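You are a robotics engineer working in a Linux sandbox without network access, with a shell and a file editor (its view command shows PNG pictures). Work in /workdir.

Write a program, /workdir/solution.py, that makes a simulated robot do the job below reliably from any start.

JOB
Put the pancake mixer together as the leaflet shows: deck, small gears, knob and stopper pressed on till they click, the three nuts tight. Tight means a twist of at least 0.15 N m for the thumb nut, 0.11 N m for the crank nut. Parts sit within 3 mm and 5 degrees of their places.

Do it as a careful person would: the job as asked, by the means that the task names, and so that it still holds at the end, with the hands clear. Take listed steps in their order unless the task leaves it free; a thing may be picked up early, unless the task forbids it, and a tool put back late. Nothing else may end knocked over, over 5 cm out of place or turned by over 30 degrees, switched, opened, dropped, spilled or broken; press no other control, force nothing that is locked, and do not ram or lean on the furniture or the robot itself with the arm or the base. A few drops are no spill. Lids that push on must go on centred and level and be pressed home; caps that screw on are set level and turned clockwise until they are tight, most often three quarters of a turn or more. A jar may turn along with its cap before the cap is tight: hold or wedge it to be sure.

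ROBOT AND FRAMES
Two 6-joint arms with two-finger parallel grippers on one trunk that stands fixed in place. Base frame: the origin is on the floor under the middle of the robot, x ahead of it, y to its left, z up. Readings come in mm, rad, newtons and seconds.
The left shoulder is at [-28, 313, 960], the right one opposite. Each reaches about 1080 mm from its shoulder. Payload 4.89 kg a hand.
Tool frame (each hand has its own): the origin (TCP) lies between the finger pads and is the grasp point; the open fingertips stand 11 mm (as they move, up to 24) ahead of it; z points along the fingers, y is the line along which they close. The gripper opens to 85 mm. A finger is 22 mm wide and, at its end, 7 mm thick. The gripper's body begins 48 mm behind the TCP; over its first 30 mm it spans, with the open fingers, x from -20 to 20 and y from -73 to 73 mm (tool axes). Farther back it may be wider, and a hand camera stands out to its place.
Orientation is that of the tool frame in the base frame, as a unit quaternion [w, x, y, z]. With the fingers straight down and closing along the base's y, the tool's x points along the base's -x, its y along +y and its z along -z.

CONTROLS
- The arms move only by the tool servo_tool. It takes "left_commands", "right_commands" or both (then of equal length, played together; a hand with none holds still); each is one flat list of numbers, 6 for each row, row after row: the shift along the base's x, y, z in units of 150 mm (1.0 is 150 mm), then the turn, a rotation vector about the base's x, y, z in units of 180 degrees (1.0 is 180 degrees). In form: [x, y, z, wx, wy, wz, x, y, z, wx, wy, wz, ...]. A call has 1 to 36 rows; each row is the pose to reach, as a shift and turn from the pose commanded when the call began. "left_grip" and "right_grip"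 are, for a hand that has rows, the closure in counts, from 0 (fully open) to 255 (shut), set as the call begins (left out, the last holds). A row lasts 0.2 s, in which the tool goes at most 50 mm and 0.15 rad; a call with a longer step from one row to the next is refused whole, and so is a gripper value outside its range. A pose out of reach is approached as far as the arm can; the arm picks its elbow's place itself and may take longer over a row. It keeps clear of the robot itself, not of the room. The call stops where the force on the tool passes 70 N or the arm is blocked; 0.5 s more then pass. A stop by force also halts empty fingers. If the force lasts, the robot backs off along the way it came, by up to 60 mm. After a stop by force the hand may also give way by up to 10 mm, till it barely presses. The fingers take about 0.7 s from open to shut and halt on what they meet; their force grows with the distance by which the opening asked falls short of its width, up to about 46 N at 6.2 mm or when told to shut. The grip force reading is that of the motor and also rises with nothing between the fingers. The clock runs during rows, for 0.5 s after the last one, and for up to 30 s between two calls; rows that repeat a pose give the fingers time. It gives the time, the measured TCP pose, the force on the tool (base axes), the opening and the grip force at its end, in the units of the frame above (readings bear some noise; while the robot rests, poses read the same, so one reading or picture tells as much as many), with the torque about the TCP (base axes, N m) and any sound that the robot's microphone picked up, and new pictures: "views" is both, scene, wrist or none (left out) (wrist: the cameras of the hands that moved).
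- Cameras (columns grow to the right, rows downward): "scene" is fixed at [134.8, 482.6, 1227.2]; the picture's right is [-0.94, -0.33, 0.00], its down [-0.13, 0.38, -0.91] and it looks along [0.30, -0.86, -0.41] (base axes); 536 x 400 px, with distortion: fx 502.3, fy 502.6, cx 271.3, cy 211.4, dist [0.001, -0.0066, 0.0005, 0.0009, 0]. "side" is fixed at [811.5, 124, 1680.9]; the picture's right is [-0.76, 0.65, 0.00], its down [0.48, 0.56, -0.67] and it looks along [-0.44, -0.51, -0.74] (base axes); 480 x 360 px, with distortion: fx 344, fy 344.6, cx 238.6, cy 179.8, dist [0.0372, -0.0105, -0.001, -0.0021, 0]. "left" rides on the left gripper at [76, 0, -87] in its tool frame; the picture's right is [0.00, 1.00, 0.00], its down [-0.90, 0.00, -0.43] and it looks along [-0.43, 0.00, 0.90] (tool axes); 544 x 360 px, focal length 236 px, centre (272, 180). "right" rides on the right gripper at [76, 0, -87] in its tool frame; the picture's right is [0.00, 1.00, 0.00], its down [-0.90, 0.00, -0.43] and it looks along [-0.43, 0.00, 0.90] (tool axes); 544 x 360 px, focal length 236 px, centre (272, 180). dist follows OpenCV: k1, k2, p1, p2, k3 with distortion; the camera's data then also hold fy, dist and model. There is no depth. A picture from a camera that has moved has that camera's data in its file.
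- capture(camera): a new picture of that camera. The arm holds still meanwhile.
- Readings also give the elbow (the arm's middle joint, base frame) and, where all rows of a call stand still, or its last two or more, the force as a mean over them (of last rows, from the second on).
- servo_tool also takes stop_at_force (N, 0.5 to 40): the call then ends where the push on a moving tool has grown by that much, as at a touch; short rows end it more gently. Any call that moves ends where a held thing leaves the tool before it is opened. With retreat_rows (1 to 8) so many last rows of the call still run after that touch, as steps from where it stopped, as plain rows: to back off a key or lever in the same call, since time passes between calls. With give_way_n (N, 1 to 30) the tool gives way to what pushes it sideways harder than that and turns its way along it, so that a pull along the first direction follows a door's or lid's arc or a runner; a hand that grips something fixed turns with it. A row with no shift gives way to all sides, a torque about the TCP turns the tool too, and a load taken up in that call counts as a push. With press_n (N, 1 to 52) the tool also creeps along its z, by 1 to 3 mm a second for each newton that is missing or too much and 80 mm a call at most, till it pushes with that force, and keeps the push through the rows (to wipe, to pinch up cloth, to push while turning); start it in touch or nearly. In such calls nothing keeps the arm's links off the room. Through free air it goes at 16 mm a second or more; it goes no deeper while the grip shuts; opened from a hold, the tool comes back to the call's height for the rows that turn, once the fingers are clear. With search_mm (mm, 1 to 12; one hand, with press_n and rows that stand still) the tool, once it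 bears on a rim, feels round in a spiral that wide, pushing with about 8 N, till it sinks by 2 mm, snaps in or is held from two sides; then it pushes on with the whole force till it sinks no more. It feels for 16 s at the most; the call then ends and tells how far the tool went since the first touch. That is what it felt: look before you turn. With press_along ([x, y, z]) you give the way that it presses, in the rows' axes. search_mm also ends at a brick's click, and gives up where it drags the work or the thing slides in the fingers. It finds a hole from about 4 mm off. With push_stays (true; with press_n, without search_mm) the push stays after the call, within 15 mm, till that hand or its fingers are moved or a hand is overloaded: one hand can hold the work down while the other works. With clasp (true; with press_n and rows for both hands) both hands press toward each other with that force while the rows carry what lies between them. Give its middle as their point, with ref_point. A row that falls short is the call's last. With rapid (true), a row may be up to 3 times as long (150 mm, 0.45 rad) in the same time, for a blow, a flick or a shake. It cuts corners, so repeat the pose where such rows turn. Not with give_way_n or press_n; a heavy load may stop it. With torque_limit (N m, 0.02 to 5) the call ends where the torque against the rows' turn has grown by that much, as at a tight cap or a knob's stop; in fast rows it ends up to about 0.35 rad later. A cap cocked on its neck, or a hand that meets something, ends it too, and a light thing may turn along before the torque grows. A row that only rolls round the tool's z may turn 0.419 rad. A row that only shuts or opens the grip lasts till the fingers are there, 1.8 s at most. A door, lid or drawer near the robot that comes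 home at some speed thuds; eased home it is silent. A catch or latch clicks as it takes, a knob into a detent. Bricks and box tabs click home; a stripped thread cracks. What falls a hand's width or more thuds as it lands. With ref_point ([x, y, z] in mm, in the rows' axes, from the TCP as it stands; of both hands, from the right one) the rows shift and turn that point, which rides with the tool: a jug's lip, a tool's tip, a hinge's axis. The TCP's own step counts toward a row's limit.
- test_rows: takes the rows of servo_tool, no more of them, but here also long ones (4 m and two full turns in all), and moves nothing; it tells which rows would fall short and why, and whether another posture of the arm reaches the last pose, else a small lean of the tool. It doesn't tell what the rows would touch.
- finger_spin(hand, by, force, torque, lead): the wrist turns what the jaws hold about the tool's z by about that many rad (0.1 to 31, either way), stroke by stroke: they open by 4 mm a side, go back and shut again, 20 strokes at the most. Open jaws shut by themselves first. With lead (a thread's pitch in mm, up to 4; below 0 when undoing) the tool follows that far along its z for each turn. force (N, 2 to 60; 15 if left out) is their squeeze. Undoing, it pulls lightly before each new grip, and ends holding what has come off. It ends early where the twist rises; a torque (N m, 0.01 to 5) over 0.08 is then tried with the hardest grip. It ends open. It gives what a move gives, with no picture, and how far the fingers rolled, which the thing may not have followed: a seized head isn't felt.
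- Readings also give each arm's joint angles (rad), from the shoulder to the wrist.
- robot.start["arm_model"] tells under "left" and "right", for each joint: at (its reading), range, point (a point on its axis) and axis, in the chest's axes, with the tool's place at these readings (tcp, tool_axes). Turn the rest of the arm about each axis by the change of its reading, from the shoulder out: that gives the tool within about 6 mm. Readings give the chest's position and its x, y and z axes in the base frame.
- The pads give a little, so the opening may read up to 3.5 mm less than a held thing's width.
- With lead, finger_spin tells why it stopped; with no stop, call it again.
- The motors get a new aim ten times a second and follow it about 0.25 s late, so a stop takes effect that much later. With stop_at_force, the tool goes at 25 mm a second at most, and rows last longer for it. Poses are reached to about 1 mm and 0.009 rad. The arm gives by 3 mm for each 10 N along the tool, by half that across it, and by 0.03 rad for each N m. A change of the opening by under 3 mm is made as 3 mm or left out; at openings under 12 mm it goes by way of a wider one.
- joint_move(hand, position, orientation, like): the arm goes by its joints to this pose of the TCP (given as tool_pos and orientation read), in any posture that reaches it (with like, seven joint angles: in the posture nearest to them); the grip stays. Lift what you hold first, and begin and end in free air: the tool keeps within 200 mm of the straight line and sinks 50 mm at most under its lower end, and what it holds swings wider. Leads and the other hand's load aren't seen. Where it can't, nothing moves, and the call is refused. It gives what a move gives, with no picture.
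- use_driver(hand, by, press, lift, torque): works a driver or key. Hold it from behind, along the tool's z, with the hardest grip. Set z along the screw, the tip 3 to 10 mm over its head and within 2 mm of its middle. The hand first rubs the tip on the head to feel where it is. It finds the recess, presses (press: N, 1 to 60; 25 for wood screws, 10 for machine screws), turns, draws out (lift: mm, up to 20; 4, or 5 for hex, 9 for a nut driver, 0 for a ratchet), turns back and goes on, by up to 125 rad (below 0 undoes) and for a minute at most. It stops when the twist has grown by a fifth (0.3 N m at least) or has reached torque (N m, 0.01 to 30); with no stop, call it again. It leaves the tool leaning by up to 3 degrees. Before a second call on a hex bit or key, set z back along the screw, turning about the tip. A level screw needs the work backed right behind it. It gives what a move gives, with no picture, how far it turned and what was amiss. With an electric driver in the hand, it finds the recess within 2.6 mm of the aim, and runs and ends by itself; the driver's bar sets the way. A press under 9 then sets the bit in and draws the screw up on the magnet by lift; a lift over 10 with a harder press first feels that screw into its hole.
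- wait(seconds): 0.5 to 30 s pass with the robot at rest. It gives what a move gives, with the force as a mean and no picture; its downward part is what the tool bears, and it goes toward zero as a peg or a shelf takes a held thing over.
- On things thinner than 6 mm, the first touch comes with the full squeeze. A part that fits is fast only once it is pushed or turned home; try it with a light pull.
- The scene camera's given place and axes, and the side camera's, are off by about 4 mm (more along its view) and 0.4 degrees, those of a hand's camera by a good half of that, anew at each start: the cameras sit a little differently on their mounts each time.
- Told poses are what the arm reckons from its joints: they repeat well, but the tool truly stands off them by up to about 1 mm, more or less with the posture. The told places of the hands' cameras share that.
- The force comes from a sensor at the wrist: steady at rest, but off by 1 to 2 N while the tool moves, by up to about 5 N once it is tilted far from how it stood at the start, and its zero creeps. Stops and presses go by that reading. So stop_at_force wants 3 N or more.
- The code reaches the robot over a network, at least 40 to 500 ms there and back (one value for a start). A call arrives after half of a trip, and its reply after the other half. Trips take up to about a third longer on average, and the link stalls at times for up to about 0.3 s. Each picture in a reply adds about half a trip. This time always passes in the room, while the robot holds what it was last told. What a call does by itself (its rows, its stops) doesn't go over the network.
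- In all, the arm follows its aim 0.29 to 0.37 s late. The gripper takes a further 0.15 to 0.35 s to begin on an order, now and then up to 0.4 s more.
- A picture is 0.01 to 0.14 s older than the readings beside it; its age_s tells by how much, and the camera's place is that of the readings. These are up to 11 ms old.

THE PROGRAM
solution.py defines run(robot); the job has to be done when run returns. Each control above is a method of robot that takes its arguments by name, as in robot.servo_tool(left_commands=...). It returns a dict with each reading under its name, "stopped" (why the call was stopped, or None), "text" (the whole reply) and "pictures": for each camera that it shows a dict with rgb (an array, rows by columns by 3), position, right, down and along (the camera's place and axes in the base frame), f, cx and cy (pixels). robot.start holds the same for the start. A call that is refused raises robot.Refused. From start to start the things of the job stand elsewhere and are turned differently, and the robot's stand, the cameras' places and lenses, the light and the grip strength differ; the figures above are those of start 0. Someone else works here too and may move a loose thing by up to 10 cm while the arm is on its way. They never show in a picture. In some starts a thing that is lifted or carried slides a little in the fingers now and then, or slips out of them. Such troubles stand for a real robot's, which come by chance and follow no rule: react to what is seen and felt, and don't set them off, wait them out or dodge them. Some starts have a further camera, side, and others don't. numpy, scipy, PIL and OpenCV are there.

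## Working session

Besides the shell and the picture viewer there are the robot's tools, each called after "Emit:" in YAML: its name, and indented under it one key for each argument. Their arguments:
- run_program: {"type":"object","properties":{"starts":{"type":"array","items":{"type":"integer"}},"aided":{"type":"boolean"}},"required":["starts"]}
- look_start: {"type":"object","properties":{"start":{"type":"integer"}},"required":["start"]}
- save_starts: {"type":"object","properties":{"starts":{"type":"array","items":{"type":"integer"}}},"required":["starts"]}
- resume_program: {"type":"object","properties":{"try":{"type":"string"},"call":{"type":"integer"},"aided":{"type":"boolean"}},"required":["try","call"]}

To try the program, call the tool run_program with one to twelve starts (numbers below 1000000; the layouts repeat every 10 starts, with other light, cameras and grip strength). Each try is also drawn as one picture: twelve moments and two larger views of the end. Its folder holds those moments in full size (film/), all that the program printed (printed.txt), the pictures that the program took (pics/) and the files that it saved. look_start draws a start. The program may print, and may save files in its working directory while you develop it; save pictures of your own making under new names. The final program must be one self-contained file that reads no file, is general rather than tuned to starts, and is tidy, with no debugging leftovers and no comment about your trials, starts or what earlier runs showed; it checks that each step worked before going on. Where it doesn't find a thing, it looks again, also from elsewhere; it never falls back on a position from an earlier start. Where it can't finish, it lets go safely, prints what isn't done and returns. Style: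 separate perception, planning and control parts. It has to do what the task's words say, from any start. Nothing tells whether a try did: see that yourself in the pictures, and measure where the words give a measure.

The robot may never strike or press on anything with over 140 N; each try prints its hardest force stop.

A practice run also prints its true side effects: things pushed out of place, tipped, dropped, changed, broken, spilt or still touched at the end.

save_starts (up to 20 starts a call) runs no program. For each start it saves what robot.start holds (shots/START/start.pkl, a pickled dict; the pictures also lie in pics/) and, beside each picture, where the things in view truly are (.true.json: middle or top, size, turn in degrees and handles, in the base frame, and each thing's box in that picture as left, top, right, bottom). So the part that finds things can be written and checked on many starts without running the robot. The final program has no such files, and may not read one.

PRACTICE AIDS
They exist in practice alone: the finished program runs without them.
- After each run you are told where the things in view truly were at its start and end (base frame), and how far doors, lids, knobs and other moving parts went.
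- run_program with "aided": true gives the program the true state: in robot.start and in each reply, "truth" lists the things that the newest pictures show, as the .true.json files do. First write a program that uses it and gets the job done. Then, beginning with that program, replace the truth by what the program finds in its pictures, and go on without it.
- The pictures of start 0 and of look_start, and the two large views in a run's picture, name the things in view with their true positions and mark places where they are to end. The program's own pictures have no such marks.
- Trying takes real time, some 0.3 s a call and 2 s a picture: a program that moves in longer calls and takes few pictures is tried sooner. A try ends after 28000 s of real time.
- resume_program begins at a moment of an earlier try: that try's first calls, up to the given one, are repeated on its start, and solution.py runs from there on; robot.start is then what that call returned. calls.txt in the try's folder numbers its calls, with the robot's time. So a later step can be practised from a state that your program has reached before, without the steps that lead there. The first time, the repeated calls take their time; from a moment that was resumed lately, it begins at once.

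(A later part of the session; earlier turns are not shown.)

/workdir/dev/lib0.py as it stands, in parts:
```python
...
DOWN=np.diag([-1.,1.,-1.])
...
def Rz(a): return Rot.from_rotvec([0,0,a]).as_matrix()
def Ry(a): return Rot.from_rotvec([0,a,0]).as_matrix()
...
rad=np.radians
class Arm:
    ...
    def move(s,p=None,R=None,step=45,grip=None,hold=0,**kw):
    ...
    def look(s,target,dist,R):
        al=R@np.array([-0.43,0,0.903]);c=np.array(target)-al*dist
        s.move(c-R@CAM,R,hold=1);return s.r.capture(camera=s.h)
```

View /workdir/tmp/a.png

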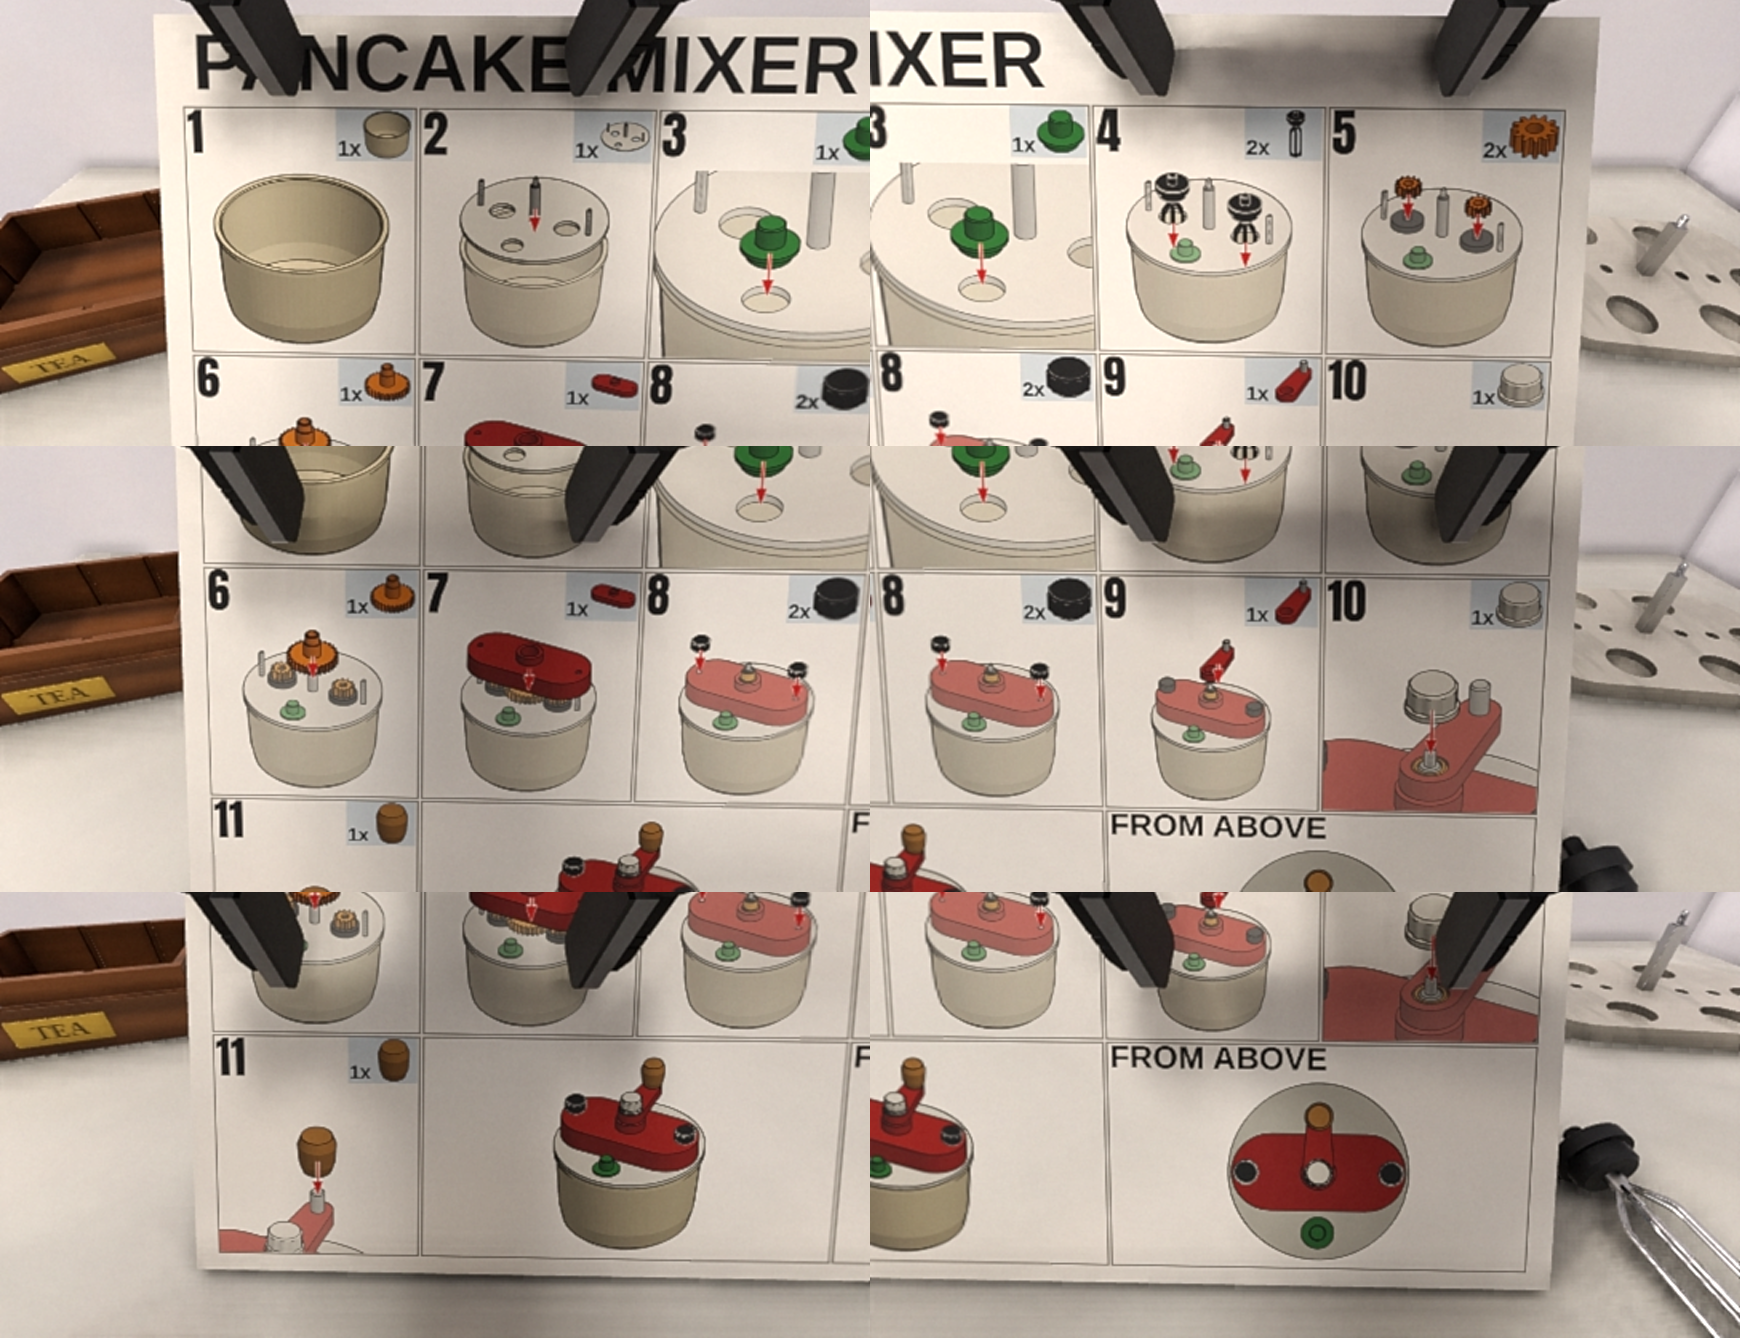

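View /workdir/runs/004_start2/pics/000_scene.png

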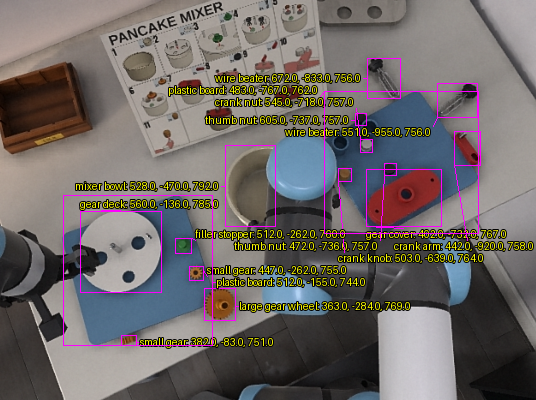

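```bash
cd /workdir; cat > dev/view.py <<'E'
import cv2,pickle,numpy as np,sys
sys.path.insert(0,'/workdir')
def proj(p,X):
    d=np.atleast_2d(X)-p['position'];z=d@p['along']
    return np.c_[p['cx']+p['f']*(d@p['right'])/z,p['cy']+p['f']*(d@p['down'])/z]
def crop(p,X,half,out=400,gain=1.3):
    u,v=proj(p,X)[0];z=(np.array(X)-p['position'])@p['along'];h=half*p['f']/z;s=out/(2*h)
    M=np.array([[-s,0,out/2+s*u],[0,-s,out/2+s*v]])
    im=cv2.warpAffine(p['rgb'][:,:,::-1],M,(out,out),flags=cv2.INTER_CUBIC)
    return (255*np.clip(im/255*gain,0,1)**0.8).astype(np.uint8)
def grid(ims,n):
    ims=list(ims)
    while len(ims)%n: ims.append(np.zeros_like(ims[0]))
    return np.vstack([np.hstack(ims[i:i+n]) for i in range(0,len(ims),n)])
E
python3 -c "
import sys;sys.path.insert(0,'dev')
from view import *
L=pickle.load(open('runs/003_start0/log.pkl','rb'))
g=lambda n:[l[1] for l in L if l[0]==n]
ims=[crop(p,[346,-622,775],95) for p in g('cover')]+[crop(p,[430,-770,760],70) for p in g('nut')]+[crop(p,[507,-861,765],50) for p in g('crank')]+[crop(p,[344,-844,825],55) for p in g('beater')]
cv2.imwrite('tmp/a.png',grid(ims,4))
ims=[crop(p,[528,-71,770],100) for p in g('deck')]+[crop(p,[355,-129,755],22) for p in g('small')]+[crop(p,[544,-244,775],42) for p in g('large')]+[crop(p,[461,-257,760],28) for p in g('large')]
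cv2.imwrite('tmp/b.png',grid(ims,4))
"
```

```text
(no output)
```

View /workdir/tmp/a.png

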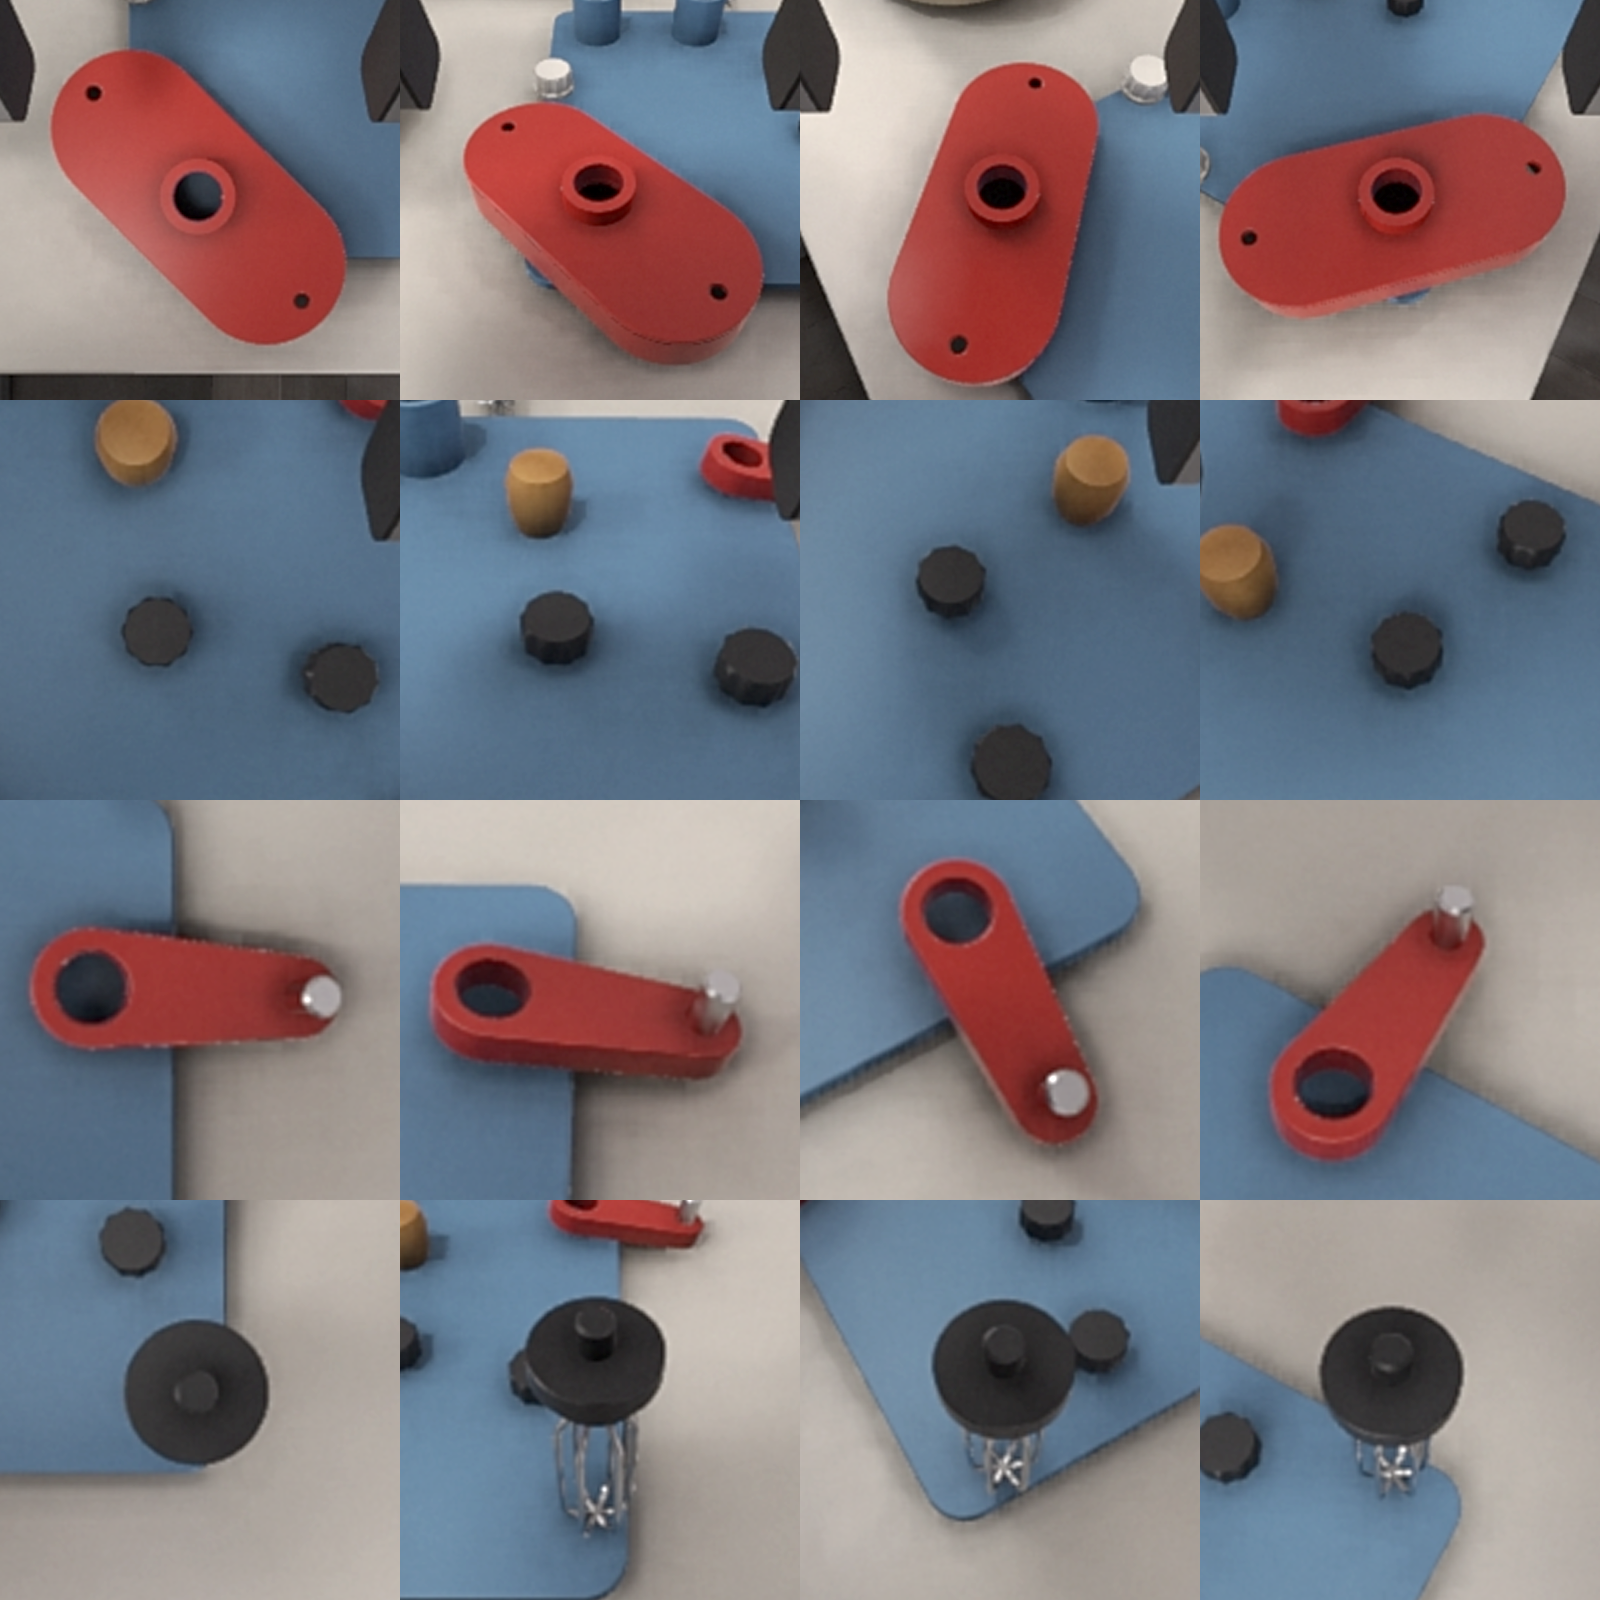

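View /workdir/tmp/b.png

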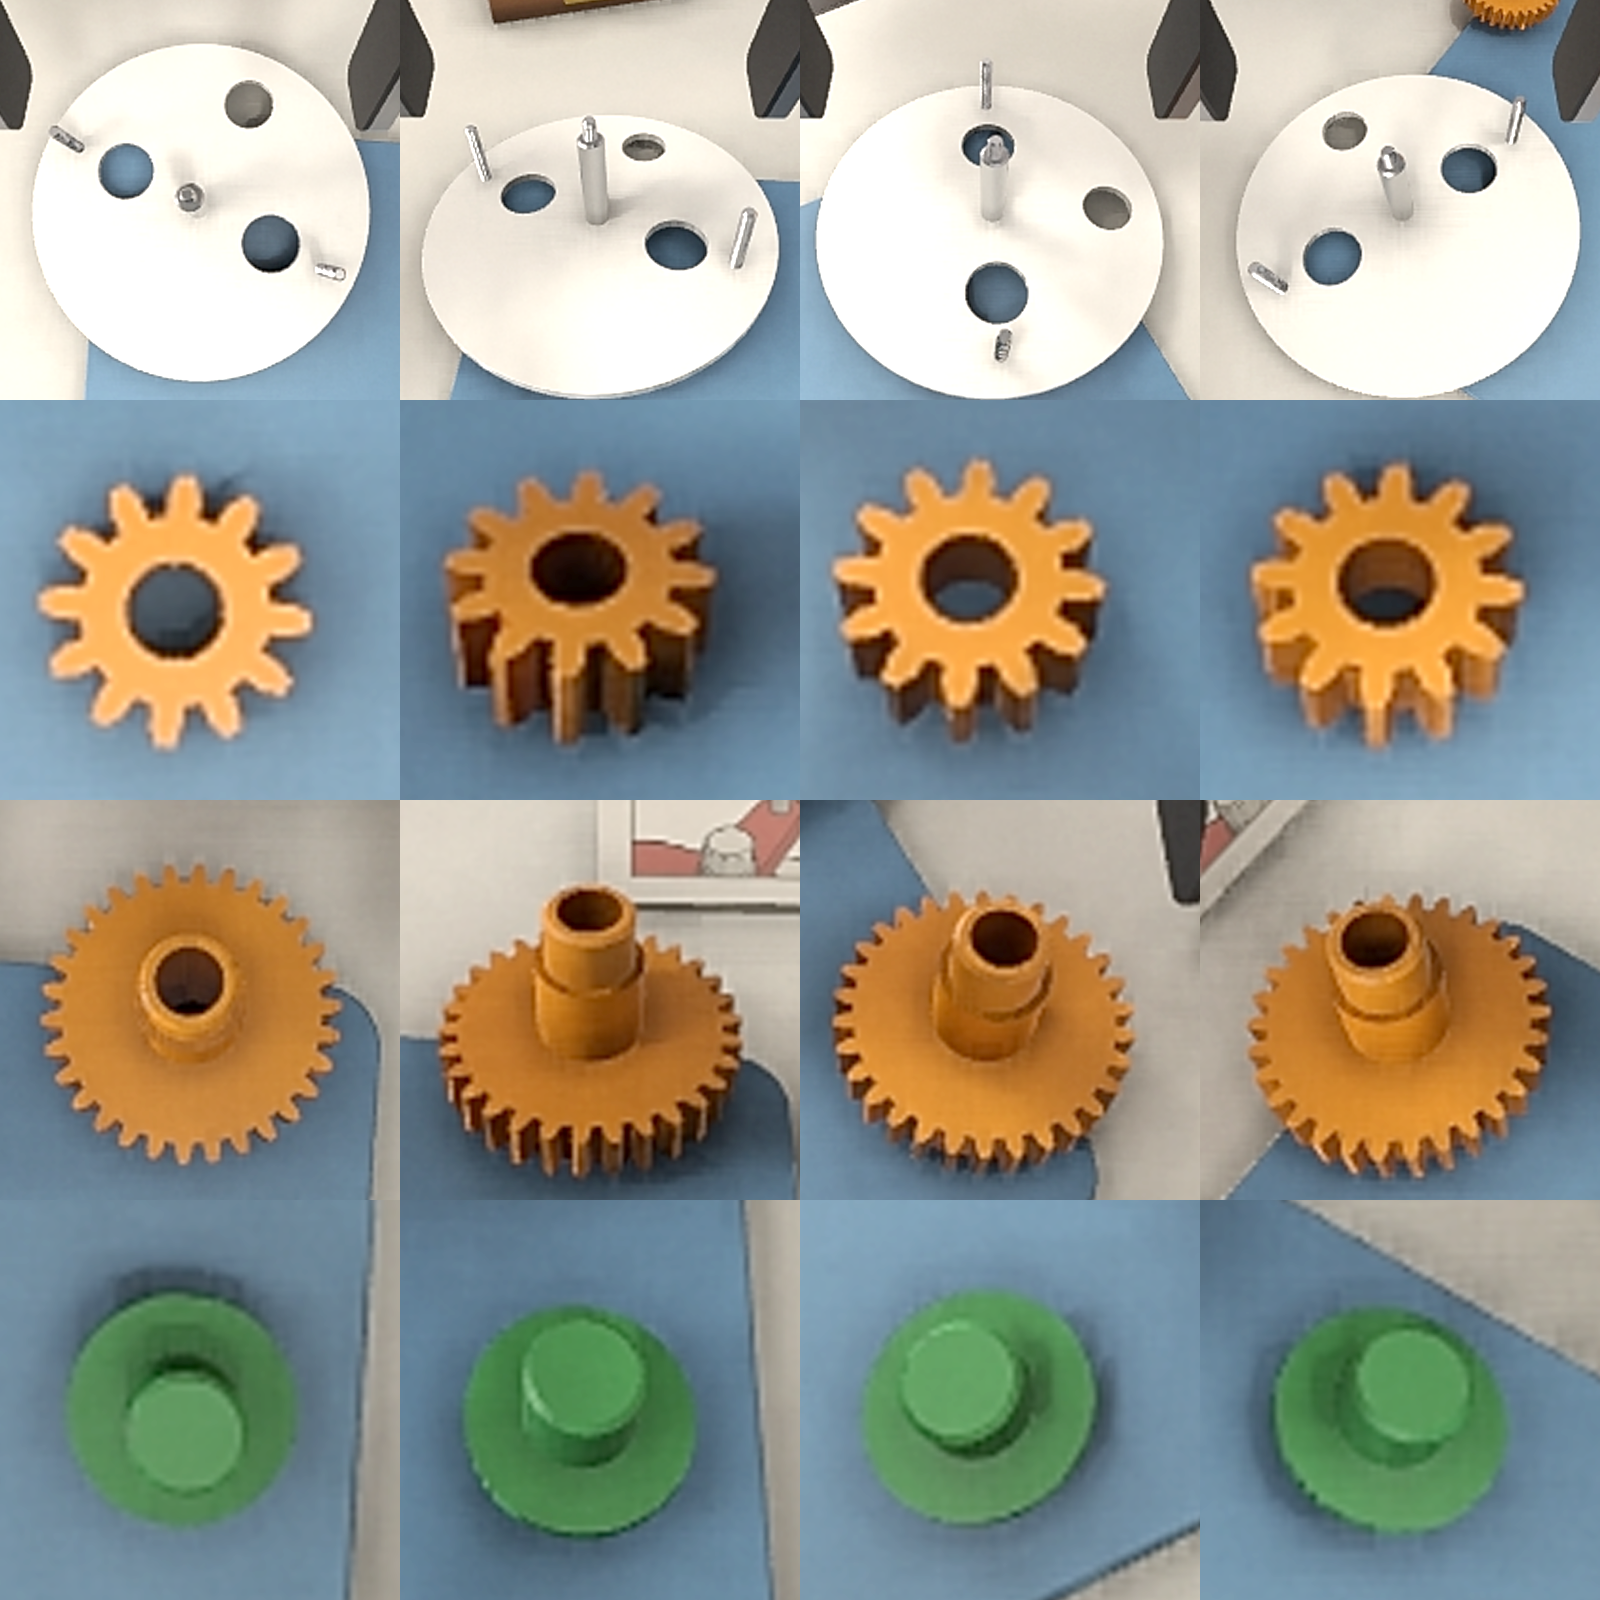

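```bash
cd /workdir; cat > dev/e3.py <<'E'
def run(robot):
    L=Arm(robot,'left');A=Arm(robot,'right');log=[]
    def keep(n,h):
        r=robot.capture(camera=h);log.append((n,h,r['pictures'][h],{k:v for k,v in A.last.items() if k.startswith('right')},{k:v for k,v in L.last.items() if k.startswith('left')}))
    def brief(n,r): print(n,r['time_s'],r['right_tool_pos'],r['right_force'],r['right_opening'],r['right_grasp_force'],r['stopped'],{k:v for k,v in r.items() if 'sound' in k})
    P=np.array([480.,-330,1120])
    RL=Rz(rad(-90))@Ry(-rad(64.5))@DOWN
    L.move([450,100,1150]);L.look(P+[0,0,-10],260,RL)
    A.move([400,-600,1120]);A.move(P,DOWN,hold=1)
    for g in [0,40,80,120,160,200,230,255]:
        brief(g,A.move(grip=g,hold=5));keep('g%d'%g,'right');keep('g%d'%g,'left')
    A.move(R=Rz(rad(90))@DOWN,hold=1)
    for g in [255,160,80,0]:
        brief(g,A.move(grip=g,hold=5));keep('gs%d'%g,'left')
    A.move(R=DOWN)
    for g in [255,180,0]:
        A.move([430,-190,900],grip=g);A.move([430,-190,785],hold=2)
        r=A.move([430,-190,755],stop_at_force=4,step=2);brief('touch%d'%g,r)
        if g==255:print(r['text'])
        A.move([430,-190,900])
    RL2=Rz(rad(-90))@Ry(-rad(100))@DOWN
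    items=[('stopper',[461,-257],762+24,0,160),('small',[355,-129],752+24,0,130),('large',[544,-244],781+24,0,130),('deck',[528,-71],790+24,0,130),
      ('cnut',[462,-591],754+24,0,130),('tnut',[417,-756],754+24,0,130),('knob',[481,-749],765+24,0,130),('beater',[344,-844],836+23,0,80),('cover',[346,-622],776+23,45,100),('crank',[507,-850],755+23,90,100)]
    for n,xy,z,yaw,g in items:
        R=Rz(rad(yaw))@DOWN
        A.move([*xy,950],R,grip=g);A.move([*xy,z+20]);A.move([*xy,z],step=10,hold=1)
        brief(n,A.move(grip=255,hold=5))
        A.move([*xy,950]);A.move(P,DOWN,hold=1);brief(n,A.last)
        keep(n,'right')
        d={'deck':260,'cover':260}.get(n,185)
        c=P+[0,0,-25 if n!='beater' else -50]
        L.look(c,d,RL);keep(n,'left')
        L.look(c,d,RL2);keep(n,'left')
        L.look(c,260,RL)
        A.move([*xy,950],R);A.move([*xy,z+20]);A.move([*xy,z+.5],step=10,hold=1);A.move(grip=g,hold=4);A.move([*xy,950])
    pickle.dump(log,open('log.pkl','wb'))
E
sed -i 's/        s.move(c-R@CAM,R,hold=1);return s.r.capture(camera=s.h)/        s.move(c-R@CAM,R,hold=1)/' dev/lib0.py
cat dev/lib0.py dev/e3.py > solution.py
```

```text
(no output)
```

Emit:
run_program:
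  starts: [0]

```text
start 0: the program ran to its end; ended at 354 s after 220 calls; force stops 4, the hardest at 98 N; side effects: none; picture: runs/005_start0/film.png
truly, at the start (base frame, mm): mixer bowl middle [429.0, -407.0, 792.0], turned -101.0 degrees; wire beater middle [624.0, -718.0, 756.0], turned -82.0 degrees; wire beater middle [344.0, -844.0, 802.0], turned -84.0 degrees; large gear wheel middle [544.0, -244.0, 774.0], turned 21.0 degrees; gear cover middle [346.0, -622.0, 767.0], turned -135.0 degrees; crank arm middle [507.0, -861.0, 762.0], turned -92.0 degrees; gear deck middle [528.0, -71.0, 785.0], turned 63.0 degrees; small gear middle [342.0, -14.0, 755.0], turned -117.0 degrees; small gear middle [355.0, -129.0, 755.0], turned 115.0 degrees; thumb nut middle [417.0, -756.0, 757.0], turned 124.0 degrees; thumb nut middle [401.0, -820.0, 757.0], turned -27.0 degrees; crank nut middle [462.0, -591.0, 757.0], turned 17.0 degrees; crank knob middle [481.0, -749.0, 764.0], turned 135.0 degrees; filler stopper middle [461.0, -257.0, 760.0], turned -154.0 degrees; plastic board middle [438.0, -147.0, 744.0], turned -94.0 degrees
truly, at the end (base frame, mm): mixer bowl middle [429.0, -407.0, 792.0], turned -101.0 degrees; wire beater middle [624.0, -718.0, 756.0], turned -82.0 degrees; wire beater middle [344.0, -844.0, 802.0], turned -83.0 degrees; large gear wheel middle [544.0, -244.0, 774.0], turned 21.0 degrees; gear cover middle [345.0, -621.0, 767.0], turned -135.0 degrees; crank arm middle [507.0, -862.0, 762.0], turned -89.0 degrees; gear deck middle [528.0, -71.0, 785.0], turned 63.0 degrees; small gear middle [342.0, -14.0, 755.0], turned -117.0 degrees; small gear middle [355.0, -129.0, 755.0], turned 115.0 degrees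; thumb nut middle [417.0, -755.0, 757.0], turned 124.0 degrees; thumb nut middle [401.0, -820.0, 757.0], turned -27.0 degrees; crank nut middle [462.0, -591.0, 757.0], turned 17.0 degrees; crank knob middle [481.0, -748.0, 764.0], turned 135.0 degrees; filler stopper middle [462.0, -255.0, 761.0], turned -153.0 degrees; plastic board middle [439.0, -720.0, 762.0], turned -90.0 degrees; cruet stand middle [855.0, -882.0, 783.0], turned -97.0 degrees
85.2
left_grasp_force: 0.0
left_joint angles: [0.511, 0.293, 0.0, 1.794, 3.004, 0.705, -0.621]
left_elbow: [164.0, 354.0, 1367.0]
right_tool_pos: [478.9, -329.1, 1120.6]
right_orientation: [0.004, -0.002, 1.0, -0.003]
right_force: [-0.3, -1.0, -1.4]
right_torque: [0.13, -0.03, -0.01]
right_opening: 34.0
right_grasp_force: 45.7
right_joint angles: [-0.101, -0.204, 0.0, 1.812, 1.616, 1.576, -0.105]
right_elbow: [-24.9, -
crank 331.6 [506.1, -849.1, 778.9] [-0.6, -0.5, -0.6] 28.8 45.6 None {}
crank 336.9 [478.5, -329.0, 1120.4] [-0.8, -1.0, -1.5] 28.8 45.8 None {}
OFF [-9.7         5.41522067 30.8396119 ] time_s: 338.6
left_tool_pos: [470.3, -250.8, 1157.1]
left_orientation: [0.422, 0.594, 0.587, -0.354]
left_force: [0.8, 1.5, -1.1]
left_torque: [-0.2, 0.2, -0.16]
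left_opening: 85.2
left_grasp_force: 0.0
left_joint angles: [0.627, 0.428, 0.0, 1.613, 3.028, 0.799, -0.525]
left_elbow: [199.0, 310.8, 1347.0]
right_tool_pos: [478.8, -329.4, 1120.3]
right_orientation: [0.003, -0.004, 1.0, -0.005]
right_force: [-1.5, -0.7, -0.9]
right_torque: [0.11, -0.22, 0.0]
right_opening: 28.8
right_grasp_force: 46.3
right_joint angles: [-0.099, -0.202, 0.0, 1.812, 1.614, 1.58, -0.106]
right_elbow: [-25.1, -404.2
OFF [-10.4          4.97766636  30.39747239] time_s: 341.0
left_tool_pos: [469.6, -246.8, 1108.0]
left_orientation: [0.583, 0.436, 0.451, -0.516]
left_force: [0.6, 2.3, -0.8]
left_torque: [-0.06, 0.15, -0.16]
left_opening: 85.2
left_grasp_force: 0.1
left_joint angles: [0.6, 0.857, 0.0, 1.496, 4.257, 0.705, 0.213]
left_elbow: [321.0, 233.0, 1238.0]
right_tool_pos: [478.8, -329.1, 1120.3]
right_orientation: [0.003, -0.004, 1.0, -0.005]
right_force: [-1.2, -1.0, -1.1]
right_torque: [0.16, -0.17, -0.01]
right_opening: 28.8
right_grasp_force: 46.1
right_joint angles: [-0.099, -0.202, 0.0, 1.81, 1.614, 1.58, -0.106]
right_elbow: [-24.0, -405.1
OFF [-9.8         5.60364941 30.29162329] time_s: 343.3
left_tool_pos: [470.2, -175.6, 1156.6]
left_orientation: [0.423, 0.592, 0.587, -0.355]
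left_force: [0.7, 0.9, -1.0]
left_torque: [-0.14, 0.19, -0.15]
left_opening: 85.2
left_grasp_force: 0.1
left_joint angles: [0.511, 0.297, 0.0, 1.796, 3.014, 0.703, -0.616]
left_elbow: [165.1, 353.0, 1366.2]
right_tool_pos: [478.9, -328.9, 1120.3]
right_orientation: [0.003, -0.004, 1.0, -0.005]
right_force: [-0.5, -0.8, -1.3]
right_torque: [0.12, -0.08, 0.0]
right_opening: 28.8
right_grasp_force: 46.0
right_joint angles: [-0.098, -0.202, 0.0, 1.81, 1.614, 1.581, -0.106]
right_elbow: [-24.0, -405
```

```bash
cd /workdir; grep -v -E '^(left_|right_|chest)' runs/005_start0/printed.txt | cut -c1-250 | head -70; python3 -c "
import sys;sys.path.insert(0,'dev')
from view import *
L=pickle.load(open('runs/005_start0/log.pkl','rb'))
ims=[]
for n,half,dz in [('stopper',28,-20),('small',28,-20),('large',45,-30),('deck',95,-40),('cnut',28,-20),('tnut',28,-20),('knob',30,-20),('beater',65,-55),('cover',95,-30),('crank',55,-20)]:
  ls=[l for l in L if l[0]==n and l[1]=='left']
  ims+=[crop(l[2],np.array(l[3]['right_tool_pos'])+[0,0,dz],half,gain=1.2) for l in ls]
cv2.imwrite('tmp/a.png',grid(ims,4))
"
```

```text
0 12.7 [479.3, -330.1, 1120.1] [0.0, -0.7, -0.4] 85.2 0.1 None {}
40 15.8 [479.3, -330.1, 1120.1] [0.2, -0.5, -0.4] 72.4 0.2 None {}
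80 18.8 [479.3, -330.1, 1120.1] [0.0, -0.6, -0.2] 58.4 0.0 None {}
120 21.7 [479.3, -330.1, 1120.1] [-0.1, -0.6, -0.3] 45.2 0.0 None {}
160 25.0 [479.3, -330.1, 1120.1] [-0.1, -0.7, -0.3] 32.4 0.1 None {}
200 28.0 [479.3, -330.1, 1120.1] [0.0, -0.6, -0.3] 18.4 0.1 None {}
230 31.1 [479.3, -330.1, 1120.1] [-0.1, -0.5, -0.5] 8.4 0.0 None {}
255 33.9 [479.3, -330.1, 1120.1] [0.1, -0.8, -0.3] 0.0 37.2 None {}
255 40.0 [479.3, -330.1, 1120.1] [-0.5, -0.8, -0.6] 0.0 36.6 None {}
160 43.0 [479.3, -330.1, 1120.1] [-0.6, -0.9, -0.6] 32.0 0.1 None {}
80 45.9 [479.3, -330.1, 1120.1] [-0.3, -0.9, -0.5] 58.8 0.0 None {}
0 48.9 [479.3, -330.1, 1120.1] [-0.6, -0.9, -0.3] 84.8 0.0 None {}
OFF [ 13.9 -40.3  62.3] time_s: 54.2
OFF [ 14.  -40.4 176.6] time_s: 55.3
OFF [ 14.  -40.4 206.6] time_s: 56.5
touch255 56.5 [444.0, -230.4, 961.6] [-0.1, -0.8, -0.2] 0.0 36.8 None {}
time_s: 56.5
right hand out of reach, approached as far as the arm can: row 2 (row 2: the arm would meet the other arm; short by 4.0 mm and 0.0 rad)
right joints allow a turn about the tool's z of: [2.793, -3.142]
OFF [ 11.5 -42.7 185.7] time_s: 58.2
OFF [ 12.7 -44.1 185.7] time_s: 59.8
OFF [ 13.8 -40.3 207.2] time_s: 61.6
OFF [ 14.1 -40.8 206.6] time_s: 65.5
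touch180 65.5 [444.1, -230.8, 961.6] [0.1, -1.2, -0.1] 24.8 0.2 None {}
OFF [ 13.4 -43.1 186. ] time_s: 67.1
OFF [ 15.6 -43.9 202. ] time_s: 69.2
OFF [ 14.3 -40.7 207.3] time_s: 71.0
OFF [ 14.3 -40.8 207.1] time_s: 74.8

touch0 74.8 [444.3, -230.8, 962.1] [0.3, -0.9, 0.1] 85.2 0.0 None {}
STOP stopped in row 4 (left hand): the force on the tool passed its limit at 73 N (the readings are from after the stop) (hand on the other arm); the commanded pose is now the measured one
stopper 84.4 [460.2, -255.7, 784.8] [-0.2, -0.9, 0.0] 16.0 45.8 None {}
stopper 88.1 [478.9, -328.4, 1118.7] [-0.2, -1.1, -0.7] 16.0 46.2 None {}
OFF [-4.4         3.31522067 29.3396119 ] time_s: 90.0
OFF [-4.7         3.67766636 30.09747239] time_s: 92.3
OFF [-4.3         3.30364941 29.29162329] time_s: 94.7
OFF [ 83.3 -99.7  -1.6] time_s: 105.2
OFF [ 83.4 -99.7 121.3] time_s: 106.2
OFF [ 83.2 -99.8 141.5] time_s: 107.2
OFF [ 83.2 -99.8 141.5] time_s: 109.9
small 109.9 [438.2, -228.8, 917.5] [0.0, -0.1, 0.3] 0.0 37.1 None {}
OFF [  82.6 -100.3  134. ] time_s: 111.6
OFF [ 83.4 -99.8 141. ] time_s: 114.0
small 114.0 [563.4, -429.8, 1261.0] [-0.3, -0.5, -0.7] 0.0 37.3 None {}
OFF [-4.9         3.31522067 29.4396119 ] time_s: 115.8
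OFF [-4.6         3.57766636 29.79747239] time_s: 118.1
OFF [-4.9         3.60364941 29.69162329] time_s: 120.5
OFF [  85.2 -100.1  142.4] time_s: 122.7
OFF [ 82.7 -99.6 141.5] time_s: 124.3
OFF [  83.2 -100.   140.9] time_s: 125.8
OFF [  83.2 -100.   141. ] time_s: 128.2
OFF [  82.3 -100.6  130.8] time_s: 129.9
OFF [  83.7 -100.1  141.7] time_s: 131.7
OFF [  83.5 -100.   141.5] time_s: 133.1
OFF [  82.9 -100.1  141.8] time_s: 134.6
OFF [  82.9 -100.1  141.4] time_s: 137.2
large 137.2 [626.9, -344.1, 946.4] [0.1, -0.2, -0.5] 0.0 36.6 None {}
OFF [ 82.9 -99.8 141.5] time_s: 138.8
OFF [ 83.  -99.2 141.4] time_s: 140.9
large 140.9 [563.0, -429.2, 1261.4] [-0.4, 0.6, -0.1] 0.0 35.5 None {}
OFF [-4.8         3.01522067 29.6396119 ] time_s: 142.6
OFF [-4.6         3.37766636 29.89747239] time_s: 145.0
OFF [-4.7         3.30364941 29.29162329] time_s: 147.3
OFF [ 83.  -99.8 141.2] time_s: 149.2
OFF [  83.7 -100.   141.8] time_s: 150.6
OFF [ 83.4 -99.9 141.2] time_s: 152.0
OFF [ 83.4 -99.9 141.3] time_s: 154.5
OFF [  82.9 -100.   141.3] time_s: 156.1
OFF [  83.4 -100.6  141. ] time_s: 158.6
OFF [ 83.9 -99.8 141.6] time_s: 160.9
```

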